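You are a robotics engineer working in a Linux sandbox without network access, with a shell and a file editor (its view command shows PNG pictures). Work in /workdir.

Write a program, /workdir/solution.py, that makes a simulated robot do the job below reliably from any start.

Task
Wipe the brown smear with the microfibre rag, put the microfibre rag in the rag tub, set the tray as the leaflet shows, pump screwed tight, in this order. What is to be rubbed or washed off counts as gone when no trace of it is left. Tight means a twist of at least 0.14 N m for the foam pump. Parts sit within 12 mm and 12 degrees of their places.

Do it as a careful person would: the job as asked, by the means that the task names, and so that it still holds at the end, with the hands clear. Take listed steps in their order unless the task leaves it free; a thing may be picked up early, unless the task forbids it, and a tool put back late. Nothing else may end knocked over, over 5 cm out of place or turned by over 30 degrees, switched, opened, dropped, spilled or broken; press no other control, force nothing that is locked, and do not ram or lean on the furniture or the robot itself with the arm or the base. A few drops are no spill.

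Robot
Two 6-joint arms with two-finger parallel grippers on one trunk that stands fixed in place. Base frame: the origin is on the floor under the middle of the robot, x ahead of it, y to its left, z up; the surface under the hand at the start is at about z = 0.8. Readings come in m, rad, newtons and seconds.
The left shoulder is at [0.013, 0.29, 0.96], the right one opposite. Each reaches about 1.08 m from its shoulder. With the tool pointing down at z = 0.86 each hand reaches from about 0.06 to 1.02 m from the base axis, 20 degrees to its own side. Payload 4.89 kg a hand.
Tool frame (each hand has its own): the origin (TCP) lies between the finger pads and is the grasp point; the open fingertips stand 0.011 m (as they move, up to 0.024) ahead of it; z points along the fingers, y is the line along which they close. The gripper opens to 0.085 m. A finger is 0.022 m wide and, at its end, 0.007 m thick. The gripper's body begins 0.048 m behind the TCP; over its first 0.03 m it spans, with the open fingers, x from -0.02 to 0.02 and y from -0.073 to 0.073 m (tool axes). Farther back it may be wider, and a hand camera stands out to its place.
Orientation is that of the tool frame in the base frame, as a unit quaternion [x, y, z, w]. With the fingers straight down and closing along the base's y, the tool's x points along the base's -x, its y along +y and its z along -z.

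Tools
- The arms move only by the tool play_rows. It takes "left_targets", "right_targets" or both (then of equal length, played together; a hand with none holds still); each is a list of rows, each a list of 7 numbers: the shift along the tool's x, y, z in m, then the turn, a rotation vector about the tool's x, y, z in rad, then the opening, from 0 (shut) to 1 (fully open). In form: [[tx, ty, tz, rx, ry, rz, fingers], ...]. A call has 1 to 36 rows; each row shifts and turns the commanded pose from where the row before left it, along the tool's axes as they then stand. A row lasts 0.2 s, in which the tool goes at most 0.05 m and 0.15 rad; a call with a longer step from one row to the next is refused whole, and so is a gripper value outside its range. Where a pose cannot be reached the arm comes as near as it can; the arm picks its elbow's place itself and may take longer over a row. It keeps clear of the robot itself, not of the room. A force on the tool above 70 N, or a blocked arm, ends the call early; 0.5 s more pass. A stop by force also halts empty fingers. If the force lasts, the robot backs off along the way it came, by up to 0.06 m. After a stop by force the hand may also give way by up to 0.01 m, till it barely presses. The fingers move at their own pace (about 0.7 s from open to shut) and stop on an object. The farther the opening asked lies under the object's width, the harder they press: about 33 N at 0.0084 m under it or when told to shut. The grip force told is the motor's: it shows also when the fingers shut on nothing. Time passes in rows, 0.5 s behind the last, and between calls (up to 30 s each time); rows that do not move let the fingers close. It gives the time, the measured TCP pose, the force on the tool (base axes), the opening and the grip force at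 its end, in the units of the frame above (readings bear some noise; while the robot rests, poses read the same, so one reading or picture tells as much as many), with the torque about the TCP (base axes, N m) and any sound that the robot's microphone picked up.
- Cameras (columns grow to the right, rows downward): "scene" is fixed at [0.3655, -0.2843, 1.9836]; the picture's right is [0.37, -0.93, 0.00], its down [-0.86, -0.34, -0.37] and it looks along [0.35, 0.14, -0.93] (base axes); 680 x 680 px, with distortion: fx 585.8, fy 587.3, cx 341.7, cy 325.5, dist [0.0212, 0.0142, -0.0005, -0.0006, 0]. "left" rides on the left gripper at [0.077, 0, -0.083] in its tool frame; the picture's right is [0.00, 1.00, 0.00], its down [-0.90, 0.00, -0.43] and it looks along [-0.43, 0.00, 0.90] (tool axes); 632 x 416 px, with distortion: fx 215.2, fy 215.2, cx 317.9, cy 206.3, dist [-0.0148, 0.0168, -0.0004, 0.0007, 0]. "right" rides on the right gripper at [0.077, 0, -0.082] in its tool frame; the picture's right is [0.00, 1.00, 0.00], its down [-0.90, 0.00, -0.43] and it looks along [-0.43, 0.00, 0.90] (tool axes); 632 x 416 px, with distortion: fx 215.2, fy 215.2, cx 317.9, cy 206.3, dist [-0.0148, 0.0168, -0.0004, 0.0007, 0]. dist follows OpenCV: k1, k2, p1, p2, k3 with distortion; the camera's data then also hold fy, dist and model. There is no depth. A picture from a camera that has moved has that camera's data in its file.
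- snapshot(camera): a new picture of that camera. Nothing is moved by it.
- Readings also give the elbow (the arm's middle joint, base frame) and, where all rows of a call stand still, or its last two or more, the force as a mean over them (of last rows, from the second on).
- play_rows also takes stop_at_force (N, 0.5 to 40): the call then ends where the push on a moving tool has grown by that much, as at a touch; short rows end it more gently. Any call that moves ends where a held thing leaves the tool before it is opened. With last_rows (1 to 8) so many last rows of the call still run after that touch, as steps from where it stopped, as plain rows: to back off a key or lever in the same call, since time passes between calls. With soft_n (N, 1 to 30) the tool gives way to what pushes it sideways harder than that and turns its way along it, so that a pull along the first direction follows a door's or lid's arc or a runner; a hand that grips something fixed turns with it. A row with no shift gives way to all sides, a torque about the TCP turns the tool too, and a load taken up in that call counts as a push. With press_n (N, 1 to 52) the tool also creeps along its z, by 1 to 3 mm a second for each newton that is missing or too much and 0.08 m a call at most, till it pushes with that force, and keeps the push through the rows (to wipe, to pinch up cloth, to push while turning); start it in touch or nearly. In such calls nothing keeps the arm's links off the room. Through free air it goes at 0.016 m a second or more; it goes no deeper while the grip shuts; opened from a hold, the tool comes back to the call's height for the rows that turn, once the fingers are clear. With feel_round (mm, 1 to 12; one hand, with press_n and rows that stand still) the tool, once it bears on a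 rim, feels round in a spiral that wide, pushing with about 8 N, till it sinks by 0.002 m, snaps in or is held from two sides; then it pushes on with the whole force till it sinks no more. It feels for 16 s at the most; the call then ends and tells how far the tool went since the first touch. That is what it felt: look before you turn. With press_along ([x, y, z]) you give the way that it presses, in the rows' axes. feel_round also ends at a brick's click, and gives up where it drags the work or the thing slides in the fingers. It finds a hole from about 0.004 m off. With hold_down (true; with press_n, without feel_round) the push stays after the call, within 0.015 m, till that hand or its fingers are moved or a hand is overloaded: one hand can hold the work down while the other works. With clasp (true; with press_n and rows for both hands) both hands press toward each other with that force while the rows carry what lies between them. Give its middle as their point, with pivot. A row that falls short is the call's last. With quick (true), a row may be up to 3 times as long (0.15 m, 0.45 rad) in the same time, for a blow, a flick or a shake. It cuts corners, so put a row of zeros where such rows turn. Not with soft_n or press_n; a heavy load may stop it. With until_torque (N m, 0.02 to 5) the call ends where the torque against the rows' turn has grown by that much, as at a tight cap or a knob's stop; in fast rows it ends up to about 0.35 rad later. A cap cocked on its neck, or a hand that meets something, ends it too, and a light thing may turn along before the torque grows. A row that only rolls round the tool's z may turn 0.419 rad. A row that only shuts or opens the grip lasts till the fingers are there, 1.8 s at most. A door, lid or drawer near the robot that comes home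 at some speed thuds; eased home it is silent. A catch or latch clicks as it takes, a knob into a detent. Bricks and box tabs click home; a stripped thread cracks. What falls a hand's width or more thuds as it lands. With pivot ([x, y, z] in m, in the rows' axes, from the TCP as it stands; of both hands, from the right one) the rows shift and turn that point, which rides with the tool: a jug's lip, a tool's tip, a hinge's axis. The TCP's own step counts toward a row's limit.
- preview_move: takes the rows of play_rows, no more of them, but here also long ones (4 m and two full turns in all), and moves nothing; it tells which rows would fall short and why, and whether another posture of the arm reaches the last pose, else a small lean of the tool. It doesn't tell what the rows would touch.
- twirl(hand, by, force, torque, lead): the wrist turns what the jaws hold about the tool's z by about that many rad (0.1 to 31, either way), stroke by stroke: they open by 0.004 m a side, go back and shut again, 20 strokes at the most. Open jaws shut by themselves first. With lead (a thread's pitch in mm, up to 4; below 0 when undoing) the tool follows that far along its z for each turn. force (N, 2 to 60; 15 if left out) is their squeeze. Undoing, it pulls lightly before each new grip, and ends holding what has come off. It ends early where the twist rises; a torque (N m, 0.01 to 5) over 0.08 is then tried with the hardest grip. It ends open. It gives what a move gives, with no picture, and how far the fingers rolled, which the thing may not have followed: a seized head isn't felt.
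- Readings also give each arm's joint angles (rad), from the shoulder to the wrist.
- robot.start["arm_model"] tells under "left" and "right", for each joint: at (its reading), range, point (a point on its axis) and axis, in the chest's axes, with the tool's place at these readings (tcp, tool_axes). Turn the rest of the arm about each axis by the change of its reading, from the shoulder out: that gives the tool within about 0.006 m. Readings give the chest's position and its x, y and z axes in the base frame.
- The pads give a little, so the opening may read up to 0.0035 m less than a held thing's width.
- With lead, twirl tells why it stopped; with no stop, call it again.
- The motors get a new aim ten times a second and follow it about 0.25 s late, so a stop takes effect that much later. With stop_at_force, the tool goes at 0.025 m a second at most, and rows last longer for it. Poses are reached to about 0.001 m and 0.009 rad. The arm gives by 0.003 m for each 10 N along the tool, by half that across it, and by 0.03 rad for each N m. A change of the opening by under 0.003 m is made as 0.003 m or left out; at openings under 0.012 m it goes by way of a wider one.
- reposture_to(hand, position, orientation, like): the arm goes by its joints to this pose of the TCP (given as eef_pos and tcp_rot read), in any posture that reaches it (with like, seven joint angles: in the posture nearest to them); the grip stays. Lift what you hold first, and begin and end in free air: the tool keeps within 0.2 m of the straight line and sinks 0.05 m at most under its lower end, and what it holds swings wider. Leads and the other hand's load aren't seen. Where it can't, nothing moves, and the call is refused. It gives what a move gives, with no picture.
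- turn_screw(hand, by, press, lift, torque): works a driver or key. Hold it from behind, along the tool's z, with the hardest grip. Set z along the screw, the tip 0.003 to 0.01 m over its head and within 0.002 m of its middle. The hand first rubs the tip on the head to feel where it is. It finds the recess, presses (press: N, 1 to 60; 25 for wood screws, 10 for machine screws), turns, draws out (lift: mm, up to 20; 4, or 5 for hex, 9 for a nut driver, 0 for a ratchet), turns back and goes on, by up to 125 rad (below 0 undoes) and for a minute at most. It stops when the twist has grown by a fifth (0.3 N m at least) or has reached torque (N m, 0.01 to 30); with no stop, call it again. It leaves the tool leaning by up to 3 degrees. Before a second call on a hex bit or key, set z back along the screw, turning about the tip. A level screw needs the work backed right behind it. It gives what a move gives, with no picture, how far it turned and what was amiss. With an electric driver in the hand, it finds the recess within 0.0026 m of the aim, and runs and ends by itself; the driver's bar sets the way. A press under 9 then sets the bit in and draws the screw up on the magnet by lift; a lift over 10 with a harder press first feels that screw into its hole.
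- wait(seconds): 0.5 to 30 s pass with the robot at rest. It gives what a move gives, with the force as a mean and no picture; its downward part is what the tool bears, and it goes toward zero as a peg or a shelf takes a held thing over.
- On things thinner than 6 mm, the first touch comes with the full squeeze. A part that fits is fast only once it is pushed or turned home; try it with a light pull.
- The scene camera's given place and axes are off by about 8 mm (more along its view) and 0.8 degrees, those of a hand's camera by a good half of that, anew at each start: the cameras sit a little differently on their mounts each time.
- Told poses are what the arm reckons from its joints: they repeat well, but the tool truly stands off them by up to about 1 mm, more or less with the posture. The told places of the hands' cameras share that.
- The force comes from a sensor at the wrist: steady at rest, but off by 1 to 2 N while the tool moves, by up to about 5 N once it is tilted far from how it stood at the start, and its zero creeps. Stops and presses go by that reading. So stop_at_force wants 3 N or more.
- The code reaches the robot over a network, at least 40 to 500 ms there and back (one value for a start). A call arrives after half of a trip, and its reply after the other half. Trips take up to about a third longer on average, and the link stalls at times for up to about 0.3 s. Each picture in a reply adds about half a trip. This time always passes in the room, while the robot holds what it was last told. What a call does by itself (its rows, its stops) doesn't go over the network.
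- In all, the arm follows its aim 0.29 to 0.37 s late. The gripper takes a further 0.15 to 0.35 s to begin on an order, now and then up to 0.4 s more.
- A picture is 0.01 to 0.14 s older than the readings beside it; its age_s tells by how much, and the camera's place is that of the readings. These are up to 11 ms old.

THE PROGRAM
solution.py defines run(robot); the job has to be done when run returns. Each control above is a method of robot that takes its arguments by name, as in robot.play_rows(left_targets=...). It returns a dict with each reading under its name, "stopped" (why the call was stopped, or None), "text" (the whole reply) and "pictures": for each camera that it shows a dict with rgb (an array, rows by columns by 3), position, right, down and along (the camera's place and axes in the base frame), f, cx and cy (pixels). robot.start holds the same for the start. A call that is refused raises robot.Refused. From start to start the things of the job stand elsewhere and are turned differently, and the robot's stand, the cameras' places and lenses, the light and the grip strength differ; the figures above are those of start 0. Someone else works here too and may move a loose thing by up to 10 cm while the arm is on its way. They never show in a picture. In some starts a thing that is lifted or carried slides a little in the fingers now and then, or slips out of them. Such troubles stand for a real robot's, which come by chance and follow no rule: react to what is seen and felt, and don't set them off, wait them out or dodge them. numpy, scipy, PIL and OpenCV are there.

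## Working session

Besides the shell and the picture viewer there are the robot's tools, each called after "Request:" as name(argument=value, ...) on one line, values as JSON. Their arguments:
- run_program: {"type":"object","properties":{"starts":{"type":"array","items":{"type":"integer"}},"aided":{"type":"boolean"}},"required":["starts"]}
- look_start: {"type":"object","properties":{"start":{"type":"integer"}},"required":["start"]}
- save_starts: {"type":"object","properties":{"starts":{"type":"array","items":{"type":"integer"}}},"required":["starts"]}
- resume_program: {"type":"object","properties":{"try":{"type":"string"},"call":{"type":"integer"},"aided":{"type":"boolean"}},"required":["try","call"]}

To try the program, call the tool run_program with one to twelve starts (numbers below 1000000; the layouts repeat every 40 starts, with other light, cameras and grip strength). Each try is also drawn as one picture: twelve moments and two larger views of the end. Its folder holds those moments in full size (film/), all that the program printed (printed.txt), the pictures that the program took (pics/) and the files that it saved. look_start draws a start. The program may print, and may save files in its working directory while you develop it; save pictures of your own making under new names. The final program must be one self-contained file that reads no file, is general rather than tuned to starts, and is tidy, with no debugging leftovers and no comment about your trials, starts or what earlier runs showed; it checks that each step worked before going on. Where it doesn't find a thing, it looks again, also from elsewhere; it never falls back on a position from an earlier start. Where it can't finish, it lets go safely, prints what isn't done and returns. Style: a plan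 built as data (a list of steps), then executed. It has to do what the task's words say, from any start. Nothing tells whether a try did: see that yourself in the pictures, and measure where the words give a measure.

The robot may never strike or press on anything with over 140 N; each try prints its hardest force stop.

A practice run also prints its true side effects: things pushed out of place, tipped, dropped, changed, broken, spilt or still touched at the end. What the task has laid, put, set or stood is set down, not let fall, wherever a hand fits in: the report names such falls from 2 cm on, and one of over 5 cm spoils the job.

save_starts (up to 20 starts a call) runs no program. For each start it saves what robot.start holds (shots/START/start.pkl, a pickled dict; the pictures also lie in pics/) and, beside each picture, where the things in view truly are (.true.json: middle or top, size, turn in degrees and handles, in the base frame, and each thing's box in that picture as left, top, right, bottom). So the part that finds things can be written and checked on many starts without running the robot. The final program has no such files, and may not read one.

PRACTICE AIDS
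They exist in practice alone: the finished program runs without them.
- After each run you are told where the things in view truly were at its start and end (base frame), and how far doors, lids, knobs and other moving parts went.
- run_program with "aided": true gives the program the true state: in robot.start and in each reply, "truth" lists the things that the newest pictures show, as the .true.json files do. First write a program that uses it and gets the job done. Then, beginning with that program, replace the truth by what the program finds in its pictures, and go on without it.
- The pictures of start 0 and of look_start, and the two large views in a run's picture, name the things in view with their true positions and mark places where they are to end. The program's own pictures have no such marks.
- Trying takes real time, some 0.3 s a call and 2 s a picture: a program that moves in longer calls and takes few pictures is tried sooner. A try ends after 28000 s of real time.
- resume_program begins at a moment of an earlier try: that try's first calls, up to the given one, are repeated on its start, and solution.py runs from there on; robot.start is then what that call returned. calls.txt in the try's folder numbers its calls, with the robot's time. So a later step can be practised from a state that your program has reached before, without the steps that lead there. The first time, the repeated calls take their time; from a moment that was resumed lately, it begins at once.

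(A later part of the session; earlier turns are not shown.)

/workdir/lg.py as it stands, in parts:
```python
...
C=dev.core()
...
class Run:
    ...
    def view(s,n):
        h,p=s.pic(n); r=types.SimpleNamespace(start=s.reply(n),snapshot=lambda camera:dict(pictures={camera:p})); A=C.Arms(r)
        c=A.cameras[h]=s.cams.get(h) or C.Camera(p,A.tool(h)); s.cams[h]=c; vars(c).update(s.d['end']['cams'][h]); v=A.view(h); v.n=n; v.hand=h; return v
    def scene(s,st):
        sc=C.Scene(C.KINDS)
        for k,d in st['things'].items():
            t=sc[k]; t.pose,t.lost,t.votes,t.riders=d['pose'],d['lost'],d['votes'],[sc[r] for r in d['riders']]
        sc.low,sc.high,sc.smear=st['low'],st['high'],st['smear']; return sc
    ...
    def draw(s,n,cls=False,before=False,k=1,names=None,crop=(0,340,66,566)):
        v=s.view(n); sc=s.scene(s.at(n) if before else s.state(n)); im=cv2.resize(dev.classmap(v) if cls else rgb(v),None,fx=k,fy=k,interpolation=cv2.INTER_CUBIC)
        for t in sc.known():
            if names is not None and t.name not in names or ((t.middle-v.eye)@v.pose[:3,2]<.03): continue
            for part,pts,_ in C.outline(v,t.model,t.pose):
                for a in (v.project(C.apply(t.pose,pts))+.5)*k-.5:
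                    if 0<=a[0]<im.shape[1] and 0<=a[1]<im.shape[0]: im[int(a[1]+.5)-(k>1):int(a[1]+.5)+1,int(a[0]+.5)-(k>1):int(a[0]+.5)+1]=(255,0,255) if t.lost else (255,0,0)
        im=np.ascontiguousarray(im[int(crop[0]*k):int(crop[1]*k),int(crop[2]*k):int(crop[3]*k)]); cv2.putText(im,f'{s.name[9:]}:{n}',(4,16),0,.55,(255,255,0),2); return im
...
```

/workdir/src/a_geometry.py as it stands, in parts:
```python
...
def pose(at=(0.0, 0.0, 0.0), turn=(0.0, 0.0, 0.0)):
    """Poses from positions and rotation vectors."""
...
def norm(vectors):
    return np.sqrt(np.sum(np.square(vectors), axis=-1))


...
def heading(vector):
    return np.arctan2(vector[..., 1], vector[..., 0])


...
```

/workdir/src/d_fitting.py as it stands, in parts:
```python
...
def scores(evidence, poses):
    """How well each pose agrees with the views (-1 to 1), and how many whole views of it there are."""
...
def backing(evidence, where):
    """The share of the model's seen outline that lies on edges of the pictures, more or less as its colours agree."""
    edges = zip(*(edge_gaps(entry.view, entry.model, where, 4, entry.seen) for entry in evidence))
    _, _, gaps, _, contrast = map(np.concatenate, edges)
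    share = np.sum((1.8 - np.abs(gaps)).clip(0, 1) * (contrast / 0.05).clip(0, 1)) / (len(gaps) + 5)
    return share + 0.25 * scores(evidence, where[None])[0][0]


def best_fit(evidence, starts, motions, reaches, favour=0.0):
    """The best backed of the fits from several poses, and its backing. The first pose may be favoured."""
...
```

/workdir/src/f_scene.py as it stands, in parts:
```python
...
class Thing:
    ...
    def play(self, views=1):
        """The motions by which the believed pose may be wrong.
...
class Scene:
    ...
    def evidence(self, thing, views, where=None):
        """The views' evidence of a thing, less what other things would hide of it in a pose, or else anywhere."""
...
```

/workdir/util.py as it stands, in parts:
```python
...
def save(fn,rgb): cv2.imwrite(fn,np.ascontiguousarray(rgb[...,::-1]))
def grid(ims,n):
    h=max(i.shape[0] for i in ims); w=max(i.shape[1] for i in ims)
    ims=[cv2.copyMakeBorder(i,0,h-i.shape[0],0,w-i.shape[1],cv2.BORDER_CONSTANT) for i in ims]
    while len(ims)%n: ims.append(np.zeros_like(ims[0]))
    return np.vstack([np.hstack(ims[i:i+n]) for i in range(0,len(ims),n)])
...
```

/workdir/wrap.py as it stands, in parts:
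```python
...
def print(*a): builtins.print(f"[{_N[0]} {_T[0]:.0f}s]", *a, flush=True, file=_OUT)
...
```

```bash
cd /workdir && cat t66.py; echo ------; cat regl.py; echo -----; cat lg.py | head -120; ls -d tries/* 2>/dev/null | tail -30; ls | head -150 | tr '\n' ' '
```

```text
from lg import *
by={}
for d in sorted(glob.glob('runs/*/log.pkl')):
    name=d.split('/')[1]
    if int(name[:3])<24: continue
    R=Run(name)
    if R.d['resume']: continue
    es=[e for e in R.ev if e['what']=='locate' and e['thing']=='stand']
    if not es: continue
    st=dict(R.d['steps']).get(1)
    if not st: continue
    p=st['things']['stand']['pose']; l=st['things']['leaflet']['pose']; t=st['things']['tray']['pose']
    by.setdefault(int(name.split('start')[1])%40,[]).append(f"{name[:3]}{'' if es[0]['out'] else '!'} {p[0,3]:.3f},{p[1,3]:.3f},{np.degrees(C.heading(p[:3,0]))%180:.0f}")
    by[int(name.split('start')[1])%40][0]+='' if len(by[int(name.split('start')[1])%40])>1 else f" (L {l[0,3]:.2f},{l[1,3]:.2f} T {t[0,3]:.2f},{t[1,3]:.2f})"
for k in sorted(by): print(k,' | '.join(by[k]))
------
import os; os.environ['OMP_NUM_THREADS']='1'
from lg import *
import time
tag=sys.argv[1]; out={}
for d in sorted(f for g in sys.argv[2].split(',') for f in glob.glob(f'runs/{g}/log.pkl')):
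    name=d.split('/')[1]; R=Run(name); cache={}
    if R.d['resume']: continue
    sn=[m for m in sorted(R.log) if R.log[m]['name']=='snapshot']
    for i,e in enumerate(R.ev):
        k=C.KINDS[e['thing']] if e['what']=='locate' else None
        if k not in dev.KIND.values() or k=='tray': continue
        before=[m for m in sn if m<=e['n']]
        survey=len(before)==10
        if len(before)<10: continue
        ns=before if survey else before[-3:]
        W0=e['state']['things'][e['thing']]['pose']
        if not survey and (not e['out'] or ns[-1]-ns[0]>8): continue
        if e['after'] is None: continue
        Ts=[T for n in ns for T in [R.truth(n,k,e['after'])] if T is not None]
        if not Ts: continue
        m=C.MODELS[k]; T=min(Ts,key=lambda T:C.norm(m.middle(T)-m.middle(e['after'])))
        cache={n:cache[n] if n in cache else R.view(n) for n in ns}
        sc=R.scene(e['state']); t=sc[e['thing']]; C.RANDOM=np.random.default_rng(i)
        t0=time.process_time(); ok=sc.locate(t,[cache[n] for n in ns],tumbled=not survey)
        Ts=[T for n in ns for T in [R.truth(n,k,t.pose)] if T is not None] if t.pose is not None else []
        err=min([C.norm((m.middle(t.pose)-m.middle(T))[:2]) for T in Ts] or [9])
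        out[name,i,int(not survey)]=(e['n'],e['thing'],ok,err,0,time.process_time()-t0)
pickle.dump(out,open(f'reg_{tag}.pkl','wb')); print(len(out))
-----
"""log tools: R=Run('015_start0'); R.view(n); R.scene(state); R.report(); R.show([...])"""
import dev,pickle,sys,glob,os,cv2,numpy as np,types
from util import grid,save
C=dev.core()
def rgb(v): return np.clip(v.colour**.7*170,0,255).astype(np.uint8)
class Run:
    def __init__(s,name):
        s.name=name; s.d=pickle.load(open(f'/workdir/runs/{name}/log.pkl','rb')); s.log={l['n']:l for l in s.d['log']}; s.ev=s.d['ev']; s.cams={}
    def reply(s,n):
        o={}
        for k in sorted(s.log):
            if k<=n: o.update(s.log[k]['reply'])
        return o
    def pic(s,n):
        l=s.log[n]; h=l['kw']['camera']; ns=[k for k in sorted(s.log) if s.log[k]['name']=='snapshot']
        if n<min(e['n'] for e in s.ev): return Run(s.d['resume'][0]).pic(n)
        f=sorted(glob.glob(f'/workdir/runs/{s.name}/pics/*.png'),key=lambda f:int(os.path.basename(f).split('_')[0]))[ns.index(n)-len(ns)]; assert h in f
        return h,dict(l['cam'][h],rgb=cv2.imread(f)[...,::-1].copy())
    def view(s,n):
        h,p=s.pic(n); r=types.SimpleNamespace(start=s.reply(n),snapshot=lambda camera:dict(pictures={camera:p})); A=C.Arms(r)
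        c=A.cameras[h]=s.cams.get(h) or C.Camera(p,A.tool(h)); s.cams[h]=c; vars(c).update(s.d['end']['cams'][h]); v=A.view(h); v.n=n; v.hand=h; return v
    def scene(s,st):
        sc=C.Scene(C.KINDS)
        for k,d in st['things'].items():
            t=sc[k]; t.pose,t.lost,t.votes,t.riders=d['pose'],d['lost'],d['votes'],[sc[r] for r in d['riders']]
        sc.low,sc.high,sc.smear=st['low'],st['high'],st['smear']; return sc
    def state(s,n):
        """beliefs after all that followed call n"""
        e=[e for e in s.ev if e['n']>n]; return e[0]['state'] if e else s.d['end']
    def at(s,n): return [e for e in s.ev if e['n']==n and e['what']=='view'][0]['state']
    def truth(s,n,kind,near):
        ts=[dev.true_pose(C,t) for t in s.reply(n).get('truth') or [] if dev.KIND.get(t['name'])==kind]
        m=C.MODELS[kind]; return min(ts,key=lambda T:C.norm(m.middle(T)-m.middle(near))) if ts else None
    def err(s,n,name,W):
        k=C.KINDS[name]; m=C.MODELS[k]; T=s.truth(n,k,W)
        if T is None: return '?'
        d=(m.middle(W)-m.middle(T))*1000; return f"{d[0]:.1f},{d[1]:.1f},{d[2]:.1f} {np.degrees(m.error(W,T)[1]):.0f}d"+(f" lean{np.degrees(C.lean(W)):.0f}/{np.degrees(C.lean(T)):.0f}" if max(C.lean(W),C.lean(T))>.02 else '')
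    def report(s,a=24,b=9999,only=None):
        for e in s.ev:
            if a<=e['n']<=b and e['what']!='view' and (not only or any(o in e['thing'] for o in only)):
                W0=e['state']['things'][e['thing']]['pose']; W=e['after']
                print(e['n'],e['what'][-4:],e['thing'][:9],'|',s.err(e['n'],e['thing'],W0) if W0 is not None else '','->',s.err(e['n'],e['thing'],W) if W is not None else None,'' if e['out'] or e['what']=='track_in_hand' else 'LOST')
    def draw(s,n,cls=False,before=False,k=1,names=None,crop=(0,340,66,566)):
        v=s.view(n); sc=s.scene(s.at(n) if before else s.state(n)); im=cv2.resize(dev.classmap(v) if cls else rgb(v),None,fx=k,fy=k,interpolation=cv2.INTER_CUBIC)
        for t in sc.known():
            if names is not None and t.name not in names or ((t.middle-v.eye)@v.pose[:3,2]<.03): continue
            for part,pts,_ in C.outline(v,t.model,t.pose):
                for a in (v.project(C.apply(t.pose,pts))+.5)*k-.5:
                    if 0<=a[0]<im.shape[1] and 0<=a[1]<im.shape[0]: im[int(a[1]+.5)-(k>1):int(a[1]+.5)+1,int(a[0]+.5)-(k>1):int(a[0]+.5)+1]=(255,0,255) if t.lost else (255,0,0)
        im=np.ascontiguousarray(im[int(crop[0]*k):int(crop[1]*k),int(crop[2]*k):int(crop[3]*k)]); cv2.putText(im,f'{s.name[9:]}:{n}',(4,16),0,.55,(255,255,0),2); return im
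    def calls(s,a,b):
        for n in range(a,b+1):
            if n not in s.log: continue
            l=s.log[n]; r=l['reply']; kw=l['kw']; h=kw.get('camera') or ('left' if 'left_targets' in kw else 'right')
            if l['name']=='snapshot': print(n,'snap',h); continue
            print(n,h[0],len(kw[h+'_targets']),'op%.4f'%(kw[h+'_targets'][-1][6]*.085),*[k[:7] for k in kw if 'targets' not in k],r[h+'_eef_pos'],'w',r[h+'_width'],'g',r[h+'_grasp_force'],'F',r[h+'_contact_force'],(r['stopped'] or '')[:70])
    def fits(s,e,k=1.5,crop=(120,400,170,460)):
        """picture of a track event with its result"""
        n=max(m for m in s.log if m<=e['n'] and s.log[m]['name']=='snapshot'); v=s.view(n); im=cv2.resize(rgb(v),None,fx=k,fy=k,interpolation=cv2.INTER_CUBIC)
        for W,c in ((e['state']['things'][e['thing']]['pose'],(0,0,255)),(e['after'],(255,0,0))):
            if W is None: continue
            for part,pts,_ in C.outline(v,C.MODELS[C.KINDS[e['thing']]],W):
                for a in (v.project(C.apply(W,pts))+.5)*k-.5:
                    if 0<=a[0]<im.shape[1] and 0<=a[1]<im.shape[0]: im[int(a[1]+.5)-1:int(a[1]+.5)+1,int(a[0]+.5)-1:int(a[0]+.5)+1]=c
        im=np.ascontiguousarray(im[int(crop[0]*k):int(crop[1]*k),int(crop[2]*k):int(crop[3]*k)]); cv2.putText(im,f'{s.name[9:]}:{n}',(4,16),0,.55,(255,255,0),2); return im
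NOTES.md __pycache__ base.py beliefs.pkl cal.pkl cal2.pkl col.pkl crop.py d1.pkl d2.pkl dev.py dev2.py e1.py ed.py ends_052.txt ev.sh fin.py final_050.py final_052.py fixed.pkl kin.py lg.py lint.py m0.pkl m0.txt m1.pkl m1.txt meas.py mk.py mkprobe.py mock.py mont.py o.sh o1.txt o2.txt pics pm.py reg.py reg_new2_b.pkl reg_new2_o.pkl reg_new_b.pkl reg_new_l.pkl reg_new_o.pkl reg_old_b.pkl reg_old_l.pkl reg_old_o.pkl regl.py regs.py rt.py runs shape.py shots show.py slide.py solution.py src src_bak27 src_bak46 src_bak52 src_old start0 t1.py t10.py t11.py t12.py t13.py t14.py t15.py t16.py t17.py t18.py t19.py t2.py t20.py t21.py t22.py t3.py t30.py t31.py t32.py t33.py t34.py t35.py t36.py t37.py t38.py t39.py t4.py t40.py t41.py t42.py t43.py t44.py t45.py t46.py t47.py t48.py t49.py t5.py t50.py t51.py t52.py t53.py t54.py t55.py t56.py t57.py t58.py t59.py t6.py t60.py t61.py t62.py t63.py t64.py t65.py t66.py t67.py t68.py t69.py t7.py t70.py t71.py t72.py t73.py t8.py t9.py truth.py util.py v wrap.py x1.py x1.txt x2.py x3.py 
```

```bash
cd /workdir && cat src/d_fitting.py
```

```text
# ------------------------------------------------------------------ finding models in pictures

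WELL_BACKED, UNBACKED = 0.5, 0.32


def silhouette(view, part, where):
    """The part's corners that lie on its outline in the picture, in their order, and their pixels."""
    pixels = view.project(apply(where, part.corners)).clip(-4000, 4000)
    order = cv2.convexHull(pixels.astype(np.float32), returnPoints=False)[:, 0]
    return part.corners[order], pixels[order]


def covered(view, placed, grow=1):
    """The pixels that the given (part, pose) pairs take up, unless they lie behind the camera."""
    mask = np.zeros(view.camera.shape, np.uint8)
    for part, where in placed:
        if np.any((apply(where, part.corners) - view.eye) @ view.pose[:3, 2] > 0):
            cv2.fillConvexPoly(mask, silhouette(view, part, where)[1].round().astype(np.int32), 1)
    return cv2.dilate(mask, np.ones((2 * grow + 1,) * 2, np.uint8)) > 0


class Evidence:
    """How far each pixel of a view speaks for each of a model's coats, and against the bare ground.

    Pixels that are `masked` tell nothing, but water the rest down by the share `doubt`.
    """

    def __init__(self, view, model, masked=False, doubt=0.0):
        self.view, self.model = view, model
        self.seen = ~(view.unseen | masked)
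        heeded = self.seen + doubt * (masked & ~view.unseen)
        layers = []
        for coat in model.coats:
            own = view.chance(coat)
            ground = view.chance([paint for paint in GROUND if paint not in coat] or GROUND[:1])
            layers.append((own - ground - 0.25 * (1 - own - ground)) * self.seen)
        layers += [heeded, view.chance([model.key]) * self.seen, self.seen]
        self.percents = np.pad([(100 * layer).astype(np.int8) for layer in layers], ((0, 0), (1, 1), (1, 1)))

    def read(self, layers, rows, columns):
        """The evidence of a coat, or else whether a pixel is heeded (-3), key-coloured (-2) or seen (-1)."""
        return self.percents[layers, rows, columns] / 100

    def look_up(self, poses, points, normals):
        """For points of the model: how squarely they face the camera, and their rows and columns."""
        camera = self.view.camera
        relative = inverse(self.view.pose) @ poses
        local = apply(relative, points)
        facing = -np.sum(normals @ np.swapaxes(relative[:, :3, :3], 1, 2) * local, -1) / norm(local)
        pixels = local[..., :2] / np.maximum(local[..., 2:], 1e-3) * camera.focal + camera.centre + 1.5
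        return (facing, pixels[..., 1].clip(0, camera.shape[0] + 1).astype(int),
                pixels[..., 0].clip(0, camera.shape[1] + 1).astype(int))

    def sums(self, poses):
        """Per pose and coat, with the halo last: the summed evidence, the seen weight, the whole weight."""
        model = self.model
        facing, rows, columns = self.look_up(poses, model.points, model.normals)
        weight, groups = facing.clip(0), np.eye(len(model.coats))[model.coat_of]
        body = [(weight * value) @ groups for value in (
            self.read(model.coat_of, rows, columns), self.read(-3, rows, columns), 1.0)]
        facing, rows, columns = self.look_up(poses, model.halo, model.halo_normals)
        weight = (1 - np.abs(facing) / 0.35).clip(0)
        halo = [(weight * value).sum(1) for value in (self.read(-2, rows, columns), self.read(-1, rows, columns), 1.0)]
        return np.stack([np.c_[b, h] for b, h in zip(body, halo)])


def scores(evidence, poses):
    """How well each pose agrees with the views (-1 to 1), and how many whole views of it there are."""
    sums = [entry.sums(poses) for entry in evidence]
    sight = sum(entry[1, :, :-1].sum(1) / entry[2, :, :-1].sum(1) for entry in sums)
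    value, seen, whole = sum(sums)
    means = value / (seen + 0.25 * whole / len(evidence) + 1e-6) * 1.25 ** (1 / np.maximum(sight, 1))[:, None]
    weights = np.sqrt(whole[:, :-1] + 1.0)
    return np.sum(means[:, :-1] * weights, 1) / weights.sum(1) - means[:, -1], sight


def proposals(evidence, rests, level, count=250):
    """Poses that put some key-coloured point of the model on a pixel of that colour."""
    model, view = evidence.model, evidence.view
    strength = blurred(view.chance([model.key]) * evidence.seen, 1.0)
    strength = (strength > 0.35) * strength / np.sqrt(cv2.blur(strength, (31, 31)) + 0.01)
    if not strength.any():
        return np.zeros((0, 4, 4))
    total = np.cumsum(strength.ravel(), dtype=float)
    pixels = view.camera.pixels.reshape(-1, 2)[np.searchsorted(total, RANDOM.random(count) * total[-1])]
    keyed = np.array([model.key in coat for coat in model.coats])[model.coat_of]
    poses = spin("z", RANDOM.uniform(-np.pi, np.pi, count)) @ rests[RANDOM.integers(len(rests), size=count)]
    points = apply(poses, RANDOM.choice(model.points[keyed], count)[:, None])[:, 0]
    return pose(view.on_level(pixels, level + points[:, 2]) - points) @ poses


def freedom(shifts, turns, axes=np.eye(3)):
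    """The motions (columns: shift and turn) that are a given size along and about each of the axes."""
    return np.kron(np.eye(2), axes) * np.r_[np.ones(3) * shifts, np.ones(3) * turns]


def climb(evidence, poses, motions, allowed=None, rounds=6):
    """The best pose that ever smaller random motions lead to from the given ones."""
    def rate(tried):
        return scores(evidence, tried)[0] - (0 if allowed is None else 2 * ~allowed(tried))

    values = rate(poses)
    for k in range(rounds):
        keep = np.argsort(-values)[:max(3, 24 >> k)]
        steps = 0.7 ** k * RANDOM.normal(size=(240 // len(keep), len(keep), 6)) @ motions.T
        steps[0] = 0
        tried = nudged(poses[keep], steps, evidence[0].model.centre)
        values = rate(tried.reshape(-1, 4, 4)).reshape(steps.shape[:2])
        poses, values = tried[values.argmax(0), np.arange(len(keep))], values.max(0)
    return poses[values.argmax()]


ROUND = np.linspace(0, 2 * np.pi, 180, endpoint=False)
SPOKES = np.c_[np.cos(ROUND), np.sin(ROUND), 0 * ROUND]
APART = np.abs(wrap(ROUND - ROUND[:, None]))


def label_votes(evidence, where):
    """For each angle round a labelled thing, how well a view agrees with its label being centred there."""
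    radius, low, high, span = evidence.model.label
    points = radius * SPOKES + np.linspace(low + 0.004, high - 0.004, 9)[:, None, None] * UP
    facing, rows, columns = evidence.look_up(where[None], points.reshape(-1, 3), np.tile(SPOKES, (9, 1)))
    paper = np.pad(evidence.view.chance(LABEL_PAINTS) * evidence.seen, 1)[rows, columns]
    votes = ((facing - 0.3).clip(0) * (paper - evidence.read(-2, rows, columns))).reshape(9, -1).mean(0)
    return ((np.radians(span) - APART) / ROUND[1] + 0.5).clip(0, 1) @ votes


def nozzle_votes(evidence, where):
    """For each angle round the pump, how well a view agrees with its nozzle pointing there."""
    points = (np.linspace(0.021, 0.032, 5)[:, None, None] * SPOKES + NOZZLE_HEIGHT * UP).reshape(-1, 3)
    _, rows, columns = evidence.look_up(where[None], points, points)
    key, seen = evidence.read(slice(-2, None), rows, columns)
    eye = apply(inverse(where), evidence.view.eye[None])[0]
    hidden = np.any([part.screens(eye, points, 10.0 if "mint" in part.paints else 1.0, 0.002)
                     for part in evidence.model.solids[:-1]], axis=0)
    sunken = apply(where, points)[:, 2] < COUNTER + 0.001
    votes = (~hidden * (key - 0.35 * seen) - 2 * sunken).reshape(5, -1).mean(0) - 0.1 * (SPOKES @ where[2, :3]).clip(0)
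    return (APART < NOZZLE_SPAN) @ votes


def front_of(votes):
    """The angle that the votes speak for, and the doubt in it."""
    belief = np.exp((votes - votes.max()) / 0.25)
    mean = belief @ np.exp(1j * ROUND) / belief.sum()
    offsets = wrap(ROUND - np.angle(mean))
    return ROUND[np.argmax(belief * (2 - np.abs(offsets).clip(max=1)))], np.sqrt(belief @ offsets ** 2 / belief.sum())


def outline(view, model, where):
    """Per part, points along its visible outline and their outward normals in the picture."""
    eye = apply(inverse(where), view.eye[None])[0]
    for part in model.parts:
        towards = eye - part.middle[:3, 3]
        if part.role == "bulk" or (part.flat and towards @ part.middle[:3, 2] < 0.25 * norm(towards)):
            continue
        corners, pixels = silhouette(view, part, where)
        if len(corners) < 3:
            continue
        sides = np.roll(pixels, -1, 0) - pixels
        ends = np.r_[0, np.cumsum(norm(sides))]
        along = np.linspace(0, ends[-1], int(np.clip(ends[-1] / 2.5, 6, 150)), endpoint=False)
        k = np.searchsorted(ends, along, side="right") - 1
        share = ((along - ends[k]) / norm(sides)[k])[:, None]
        points = corners[k] * (1 - share) + np.roll(corners, -1, 0)[k] * share
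        keep = np.ones(len(points), bool)
        for other in model.solids:
            if other is not part and not part.flat:
                keep &= ~other.screens(eye, points, 10.0 if other.paints[0] == part.paints[0] else 1.0)
        if keep.any():
            yield part, points[keep], (sides[k] @ [[0, -1], [1, 0]] / norm(sides)[k, None])[keep]


def edge_gaps(view, model, where, reach, seen):
    """Match a model's outline to the edges within `reach` pixels of it.

    Gives the outline's seen points, the pixels that each moves outward per metre along the
    base axes, the pixels by which it should, the trust in that, and the edge's contrast over the grain.
    """
    offsets = np.arange(-reach - 2, reach + 2.1, 0.5)
    found = [(np.zeros((0, 3)), np.zeros((0, 3)), np.zeros(0), np.zeros(0), np.zeros(0))]
    for part, points, normals in outline(view, model, where):
        points = apply(where, points)
        grid = view.project(points)[:, None] + offsets[:, None] * normals[:, None]

        def profile(image):
            return sum(sampled(image, grid + k * normals[:, None, ::-1] * [1, -1]) for k in (-1, 0, 1)) / 3

        colour = profile(view.colour)
        if part.role == "line":
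            light = colour.mean(-1) * (1 if part.paints == ("gold",) else -1)
            sharpness = 2 * light[:, 4:-4] - light[:, :-8] - light[:, 8:]
            merit = (light[:, 4:-4] - np.maximum(light[:, :-8], light[:, 8:])) / 0.12
        else:
            sharpness = norm(colour[:, 6:-2] - colour[:, 2:-6])
            own = profile(view.chance(part.paints))
            merit = (0.25 + 0.75 * (own[:, :-8] - own[:, 8:])).clip(0) * np.sqrt(sharpness / 0.15)
        rows = np.arange(len(points))[:, None]
        k = np.argmax(merit * (1 - 0.3 * np.abs(offsets[4:-4]) / reach), 1)[:, None]
        trust = merit[rows, k][:, 0].clip(0, 1) ** 2
        near = (k + np.arange(-2, 3)).clip(1, merit.shape[1] - 2)
        k = near[rows, sharpness[rows, near].argmax(1)[:, None]]
        before, peak, after = sharpness[rows, k + np.arange(-1, 2)].T
        bend = np.minimum(before - 2 * peak + after, -1e-6)
        gaps = offsets[4:-4][k[:, 0]] + (0.25 * (before - after) / bend).clip(-0.3, 0.3)
        keep = sampled(seen.view(np.uint8), grid[rows, k + [0, 4, 8]]).min(1) > 0
        local = (points - view.eye) @ view.pose[:3, :3]
        across = normals * view.camera.focal / local[:, 2:]
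        pulls = np.c_[across, -np.sum(across * local[:, :2], 1) / local[:, 2]] @ view.pose[:3, :3].T
        found.append([column[keep] for column in (points, pulls, gaps, trust, peak - 1.5 * view.grain)])
    return [np.concatenate(column) for column in zip(*found)]


def balance(edges, reach, about):
    """The normal equations for a shift and a turn about a point that would close the gaps."""
    points, pulls, gaps, trust, _ = edges
    rows = np.c_[pulls, np.cross(points - about, pulls)]
    weights = trust / (1 + (gaps / (0.3 * reach)) ** 2) ** 2 / 3.0
    return rows.T @ (weights[:, None] * rows), rows.T @ (weights * gaps)


def fitted(evidence, start, motions, reaches=(5, 3, 2, 2)):
    """The pose within about `motions` of `start` whose outline lies on the pictures' edges."""
    where, moved, model = start, np.zeros(6), evidence[0].model
    for reach in reaches:
        edges = zip(*(edge_gaps(entry.view, model, where, reach, entry.seen) for entry in evidence))
        stiffness, force = balance(map(np.concatenate, edges), reach, model.middle(where))
        step = np.linalg.solve(motions.T @ stiffness @ motions + np.eye(6), motions.T @ force - moved)
        moved += step
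        where = nudged(where, motions @ step, model.centre)
    return where


def backing(evidence, where):
    """The share of the model's seen outline that lies on edges of the pictures, more or less as its colours agree."""
    edges = zip(*(edge_gaps(entry.view, entry.model, where, 4, entry.seen) for entry in evidence))
    _, _, gaps, _, contrast = map(np.concatenate, edges)
    share = np.sum((1.8 - np.abs(gaps)).clip(0, 1) * (contrast / 0.05).clip(0, 1)) / (len(gaps) + 5)
    return share + 0.25 * scores(evidence, where[None])[0][0]


def best_fit(evidence, starts, motions, reaches, favour=0.0):
    """The best backed of the fits from several poses, and its backing. The first pose may be favoured."""
    fits = []
    for start in starts:
        where = fitted(evidence, start, motions, reaches)
        fits.append((where, backing(evidence, where)))
        if fits[-1][1] + favour > 0.85:
            break
    return max(fits, key=lambda fit: fit[1] + favour * (fit is fits[0]))


def propped(evidence, flat, backed, reaches):
    """A thing's pose and backing when it is let lean on something, if that fits clearly better than lying flat."""
    model = evidence[0].model
    tilts = RANDOM.normal(size=(40, 6)) @ freedom([0.004, 0.004, 0], [0.2, 0.2, 0.05]).T
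    levels = model.lowest(flat) + 0.025 * RANDOM.random(len(tilts)) ** 4
    starts = model.grounded(nudged(flat, tilts, model.centre), levels)
    where, better = best_fit(evidence, starts, freedom(0.004, 0.1), reaches)
    return (where, better) if better > max(backed + 0.15, WELL_BACKED) else (flat, backed)


def marks_aligned(views, tray):
    """The tray's pose turned to where its printed marks show best."""
    turned = tray @ spin("z", np.radians(np.arange(-30, 31, 3)) - heading(tray[:3, 0]))
    return max(turned, key=lambda where: sum(
        edge_gaps(view, MODELS["tray"], where, 2, ~view.unseen)[3].sum() for view in views))


def calibrate(views, tray):
    """Correct the cameras' mounts by their views of the tray and of their own open finger pads."""
    cameras = list(dict.fromkeys(view.camera for view in views))
    slack = np.concatenate([[.02, .02, 1e-4, 1e-4, 1e-4, .2]] + [np.repeat([.006, .008], 3)] * len(cameras)
                           + [np.repeat([5e-4, 1.2e-3], 3)] * len(views))
    state = np.zeros(len(slack))
    tools, start = [view.tool for view in views], tray
    for reach in (14, 9, 6, 4, 3, 2, 2, 2):
        stiffness, force = np.diag(slack ** -2.0), -state / slack ** 2
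        for k, view in enumerate(views):
            mount = 6 + 6 * cameras.index(view.camera) + np.arange(6)
            stray = 6 + 6 * len(cameras) + 6 * k + np.arange(6)
            for model, where, unseen in ((MODELS["tray"], tray, view.unseen),
                                         (OPEN_PADS, view.tool, view.camera.blind)):
                motion = np.zeros((6, len(slack)))
                motion[:, mount] = -np.kron(np.eye(2), view.pose[:3, :3])
                if where is tray:
                    motion[:, stray] = -np.eye(6)
                    motion[:, :6] = np.eye(6)
                    motion[:3, 5] = np.cross(UP, view.eye - tray[:3, 3])
                matrix, vector = balance(edge_gaps(view, model, where, reach, ~unseen), reach, view.eye)
                stiffness += motion.T @ matrix @ motion
                force += motion.T @ vector
        state += np.linalg.solve(stiffness, force)
        steps = state.reshape(-1, 6)
        tray = nudged(start, steps[0], np.zeros(3))
        for camera, step in zip(cameras, steps[1:]):
            camera.mount = camera.told_mount @ pose(step[:3], step[3:])
        for view, tool, step in zip(views, tools, steps[1 + len(cameras):]):
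            view.tool = nudged(tool, step, view.camera.mount[:3, 3])
            view.mask_robot()
    return tray
```

```bash
cd /workdir && cat > t74.py <<'E'
from lg import *
for d in sorted(glob.glob('runs/*/log.pkl')):
    name=d.split('/')[1]
    if int(name[:3])<36: continue
    R=Run(name)
    if R.d['resume']: continue
    es=[e for e in R.ev if e['what']=='locate' and e['thing']=='stand']
    f=lambda p: 'None' if p is None else f"{p[0,3]:.3f},{p[1,3]:.3f},{np.degrees(C.heading(p[:3,0]))%180:3.0f}"
    if len(es)>1: print(name,int(name.split('start')[1])%40,' | '.join(f"{e['n']} {f(e['after'])}{'' if e['out'] else '!'}" for e in es))
E
OMP_NUM_THREADS=1 python t74.py; OMP_NUM_THREADS=1 python t66.py; sed -n 150,165p src/b_models.py
```

```text
036_start1227 27 24 0.772,-0.436,  0 | 110 0.772,-0.433,  0
038_start1403 3 24 0.874,-0.235,179 | 116 0.873,-0.234,180
038_start1412 12 23 0.768,-0.283,176 | 104 0.769,-0.282,177
038_start1417 17 23 0.711,-0.374,168 | 89 0.711,-0.374,168
046_start1404 4 23 0.773,-0.334,  1 | 112 0.773,-0.336,179
046_start1421 21 23 0.773,-0.334,  1 | 104 0.773,-0.333,178
046_start1422 22 23 0.806,-0.313,142 | 104 0.808,-0.312,144
057_start2123 3 23 None! | 25 0.521,-0.391, 87 | 31 0.521,-0.391, 87! | 33 0.710,-0.307, 63 | 39 0.615,-0.592, 49
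057_start2124 4 24 0.773,-0.334,  1 | 112 0.774,-0.336,180
057_start2136 16 23 0.874,-0.284,  0 | 105 0.873,-0.287,  1
057_start2141 21 23 0.774,-0.337,  1 | 105 0.773,-0.338,  2
058_start2123 3 24 0.873,-0.235,179 | 116 0.873,-0.238,179
058_start2143 23 24 0.875,-0.384,  0 | 112 0.902,-0.303,163
058_start2146 26 24 0.874,-0.285,180 | 107 0.874,-0.286,179
058_start2147 27 23 0.772,-0.434,180 | 122 0.772,-0.438,180
058_start2152 32 23 0.923,-0.284,  0 | 104 0.923,-0.287,178
0 029 0.874,-0.385,1 (L 0.95,-0.19 T 0.70,-0.15) | 046 0.873,-0.384,1
1 029 0.773,-0.334,2 (L 0.85,-0.15 T 0.67,-0.10) | 030 0.774,-0.335,2 | 038 0.773,-0.334,0
2 028 0.777,-0.359,165 (L 0.88,-0.12 T 0.61,-0.14) | 038 0.776,-0.359,165
3 028 0.873,-0.234,0 (L 0.94,0.01 T 0.63,0.09) | 030 0.873,-0.235,180 | 038 0.874,-0.235,179 | 057! 0.615,-0.592,49 | 058 0.873,-0.235,179
4 024 0.773,-0.334,0 (L 0.85,-0.08 T 0.64,-0.09) | 031 0.773,-0.335,1 | 046 0.773,-0.334,1 | 057 0.773,-0.334,1
5 029 0.773,-0.333,1 (L 0.85,-0.11 T 0.56,-0.11) | 046 0.773,-0.333,0
6 028 0.923,-0.233,1 (L 1.00,0.06 T 0.81,-0.02) | 030 0.923,-0.234,1 | 038 0.924,-0.233,1
7 029 0.773,-0.233,3 (L 0.83,0.04 T 0.58,0.01) | 046 0.773,-0.233,1
8 024 0.823,-0.385,1 (L 0.91,-0.21 T 0.70,-0.14) | 031 0.823,-0.384,180 | 057 0.824,-0.384,2
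9 025 0.822,-0.335,179 (L 0.90,-0.10 T 0.60,-0.10) | 027 0.823,-0.334,179 | 046 0.822,-0.333,179 | 057 0.823,-0.335,179
10 029 0.824,-0.234,0 (L 0.91,0.00 T 0.72,-0.01) | 038 0.823,-0.235,0
11 024 0.773,-0.336,0 (L 0.86,-0.10 T 0.67,-0.10) | 031 0.773,-0.334,1
12 028 0.768,-0.284,176 (L 0.85,-0.04 T 0.64,-0.04) | 038 0.768,-0.283,176
13 024 0.873,-0.335,179 (L 0.96,-0.10 T 0.63,-0.11) | 031 0.873,-0.337,1 | 035 0.873,-0.337,179 | 057 0.873,-0.335,0
14 024 0.773,-0.334,1 (L 0.86,-0.05 T 0.66,-0.10) | 035 0.774,-0.334,0
15 024 0.753,-0.370,155 (L 0.86,-0.15 T 0.59,-0.13) | 031 0.751,-0.371,155
16 024 0.874,-0.284,0 (L 0.95,-0.01 T 0.70,-0.03) | 035 0.873,-0.285,180 | 057 0.874,-0.284,0
17 028 0.711,-0.376,168 (L 0.85,-0.16 T 0.62,-0.15) | 029 0.711,-0.376,168 | 038 0.711,-0.374,168
18 024 0.824,-0.284,2 (L 0.90,-0.05 T 0.71,-0.05) | 035 0.823,-0.284,0 | 057 0.824,-0.285,1
19 024 0.823,-0.336,1 (L 0.91,-0.08 T 0.71,-0.10) | 031 0.824,-0.335,1
20 024 0.823,-0.384,179 (L 0.90,-0.16 T 0.70,-0.16) | 035 0.823,-0.387,180
21 028 0.773,-0.335,1 (L 0.86,-0.12 T 0.66,-0.11) | 046 0.773,-0.334,1 | 057 0.774,-0.337,1
22 028 0.807,-0.312,142 (L 0.94,-0.13 T 0.70,-0.03) | 046 0.806,-0.313,142
23 024 0.874,-0.383,1 (L 0.95,-0.11 T 0.74,-0.15) | 035 0.874,-0.384,2 | 058 0.875,-0.384,0
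24 026 0.774,-0.434,1 (L 0.85,-0.21 T 0.63,-0.18) | 031 0.773,-0.434,1
25 026 0.874,-0.334,1 (L 0.97,-0.08 T 0.76,-0.12) | 036 0.873,-0.334,1 | 054 0.873,-0.335,1
26 028 0.873,-0.286,180 (L 0.96,-0.03 T 0.76,-0.03) | 030 0.873,-0.286,180 | 058 0.874,-0.285,180
27 029 0.772,-0.434,0 (L 0.84,-0.23 T 0.54,-0.21) | 035 0.771,-0.436,0 | 036 0.772,-0.436,0 | 058 0.772,-0.434,180
28 026 0.873,-0.433,2 (L 0.95,-0.18 T 0.76,-0.21) | 027 0.872,-0.433,2 | 030 0.873,-0.433,1
29 026 0.823,-0.337,178 (L 0.92,-0.11 T 0.72,-0.07) | 036 0.823,-0.337,178 | 038 0.823,-0.336,178 | 058 0.823,-0.336,179
30 026 0.824,-0.336,0 (L 0.90,-0.15 T 0.72,-0.08) | 036 0.823,-0.335,1
31 026 0.773,-0.285,179 (L 0.87,-0.10 T 0.67,-0.04) | 036 0.773,-0.285,179
32 026 0.923,-0.286,180 (L 0.98,-0.04 T 0.78,-0.04) | 029 0.923,-0.284,0 | 030 0.922,-0.285,178 | 058 0.923,-0.284,0
33 026 0.873,-0.434,0 (L 0.93,-0.20 T 0.73,-0.22) | 036 0.872,-0.434,0
34 027 0.874,-0.334,1 (L 0.97,-0.13 T 0.78,-0.12) | 030 0.874,-0.335,1 | 058 0.874,-0.335,2
35 027 0.872,-0.383,2 (L 0.96,-0.16 T 0.69,-0.15) | 036 0.873,-0.384,2 | 058 0.874,-0.386,0
36 027 0.820,-0.240,171 (L 0.89,-0.00 T 0.71,-0.00) | 035 0.823,-0.235,0
37 027 0.873,-0.385,1 (L 0.93,-0.11 T 0.71,-0.17) | 036 0.873,-0.385,0
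38 027 0.872,-0.383,1 (L 0.95,-0.08 T 0.69,-0.15) | 046 0.873,-0.383,179
39 027 0.874,-0.335,1 (L 0.95,-0.11 T 0.72,-0.10) | 030 0.873,-0.334,1 | 031 0.873,-0.335,0
        Part("blue", [(0, .008), (.044, .015)], (.099, .059), wall=.007),
        Part("blue", [(0, .008), (.004, .008)], (.099, .059), role="bulk")], symmetry=2, count=400),
    "leaflet": Model("white", [
        box("white", (0, -.211, 0), (.003, .211, .309), spin("y", 0.515)),
        box("white card steel counter", (.006, -.211, 0), (.19, .211, .002), role="bulk"),
        box("white card steel counter", (0, -.211, 0), (.002, .211, .268), shift(.188) @ spin("y", -0.13), "bulk")],
        symmetry=1, count=900),
    "stand": Model("steel", [box("steel white card murk", low, high) for low, high in (
        ((-.0245, -.0275, .099), (.0245, .0275, .102)), ((-.0245, -.0275, 0), (.0245, -.0245, .102)),
        ((-.0245, .0245, 0), (.0245, .0275, .102)), ((-.0295, -.0295, 0), (.0295, .0295, .003)))], symmetry=2),
    "bottle": Model("green", [
        Part("green label", [(0, .0247), (.003, .027), (.087, .027), (.0964, .0246), (.1056, .015)]),
        Part("green", [(.1056, .0141), (.1245, .0141)], wall=.003)],
        symmetry=1, rests=[LYING], label=(.027, .016, .078, 109.5)),
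    "pump": Model("mint", [
        Part("tube glass", [(0, .0022), (.07, .0022)]),
```

```bash
cd /workdir && cat > t75.py <<'E'
from lg import *
for d in sorted(glob.glob('runs/*/log.pkl')):
    name=d.split('/')[1]
    if int(name[:3])<36: continue
    R=Run(name)
    if R.d['resume']: continue
    es=[e for e in R.ev if e['what']=='locate' and e['thing']=='stand' and e['n']>60]
    sn=[m for m in sorted(R.log) if R.log[m]['name']=='snapshot']
    f=lambda p: 'None' if p is None else f"{p[0,3]:.3f},{p[1,3]:.3f},{np.degrees(C.heading(p[:3,0]))%180:3.0f}"
    for e in es:
        ns=[m for m in sn if m<=e['n']][-3:]
        vs=[R.view(n) for n in ns]; sc=R.scene(e['state']); t=sc['stand']
        ev=sc.evidence(t,vs,t.pose)
        w,b=C.best_fit(ev,[t.pose],t.play(3),t.reaches)
        ev2=sc.evidence(t,vs,e['after'])
        print(name,e['n'],f(t.pose),'b0 %.2f'%C.backing(ev,t.pose),'fit',f(w),'%.2f'%b,'sight %.1f'%C.scores(ev,t.pose[None])[1][0],'| after',f(e['after']),'%.2f'%C.backing(ev2,e['after']),'prior under those masks %.2f'%C.backing(ev2,t.pose), 'dist %.3f'%C.norm(t.middle-sc['pump'].middle))
        if '2143' in name:
            save('v/a.png',grid([R.draw(n,before=True,names=['stand','pump','leaflet'],crop=(0,416,0,632)) for n in ns],2))
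E
OMP_NUM_THREADS=1 python t75.py
```

```text
036_start1227 110 0.772,-0.436,  0 b0 0.74 fit 0.772,-0.435,180 0.72 sight 2.0 | after 0.772,-0.433,  0 0.76 prior under those masks 0.74 dist 0.059
038_start1403 116 0.874,-0.235,179 b0 0.54 fit 0.873,-0.234,180 0.65 sight 2.3 | after 0.873,-0.234,180 0.66 prior under those masks 0.54 dist 0.119
038_start1412 104 0.768,-0.283,176 b0 0.75 fit 0.769,-0.283,177 0.78 sight 2.6 | after 0.769,-0.282,177 0.79 prior under those masks 0.75 dist 0.052
038_start1417 89 0.711,-0.374,168 b0 0.60 fit 0.711,-0.374,168 0.63 sight 3.0 | after 0.711,-0.374,168 0.63 prior under those masks 0.60 dist 0.029
046_start1404 112 0.773,-0.334,  1 b0 0.45 fit 0.773,-0.335,  0 0.51 sight 2.6 | after 0.773,-0.336,179 0.62 prior under those masks 0.45 dist 0.117
046_start1421 104 0.773,-0.334,  1 b0 0.59 fit 0.773,-0.334,  0 0.59 sight 2.0 | after 0.773,-0.333,178 0.68 prior under those masks 0.59 dist 0.045
046_start1422 104 0.806,-0.313,142 b0 0.54 fit 0.807,-0.313,143 0.59 sight 3.0 | after 0.808,-0.312,144 0.61 prior under those masks 0.54 dist 0.017
057_start2124 112 0.773,-0.334,  1 b0 0.42 fit 0.773,-0.335,  0 0.54 sight 2.7 | after 0.774,-0.336,180 0.60 prior under those masks 0.42 dist 0.117
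057_start2136 105 0.874,-0.284,  0 b0 0.45 fit 0.873,-0.284,179 0.60 sight 2.7 | after 0.873,-0.287,  1 0.66 prior under those masks 0.45 dist 0.110
057_start2141 105 0.774,-0.337,  1 b0 0.53 fit 0.774,-0.338,  1 0.62 sight 2.0 | after 0.773,-0.338,  2 0.64 prior under those masks 0.53 dist 0.045
058_start2123 116 0.873,-0.235,179 b0 0.57 fit 0.873,-0.234,179 0.58 sight 2.2 | after 0.873,-0.238,179 0.59 prior under those masks 0.57 dist 0.120
058_start2143 112 0.875,-0.384,  0 b0 0.36 fit 0.875,-0.384,179 0.45 sight 1.7 | after 0.902,-0.303,163 0.54 prior under those masks 0.36 dist 0.127
058_start2146 107 0.874,-0.285,180 b0 0.56 fit 0.874,-0.286,179 0.62 sight 2.6 | after 0.874,-0.286,179 0.65 prior under those masks 0.56 dist 0.120
058_start2147 122 0.772,-0.434,180 b0 0.60 fit 0.772,-0.434,180 0.62 sight 3.0 | after 0.772,-0.438,180 0.66 prior under those masks 0.60 dist 0.058
058_start2152 104 0.923,-0.284,  0 b0 0.47 fit 0.923,-0.284,178 0.53 sight 3.0 | after 0.923,-0.287,178 0.62 prior under those masks 0.47 dist 0.078
```

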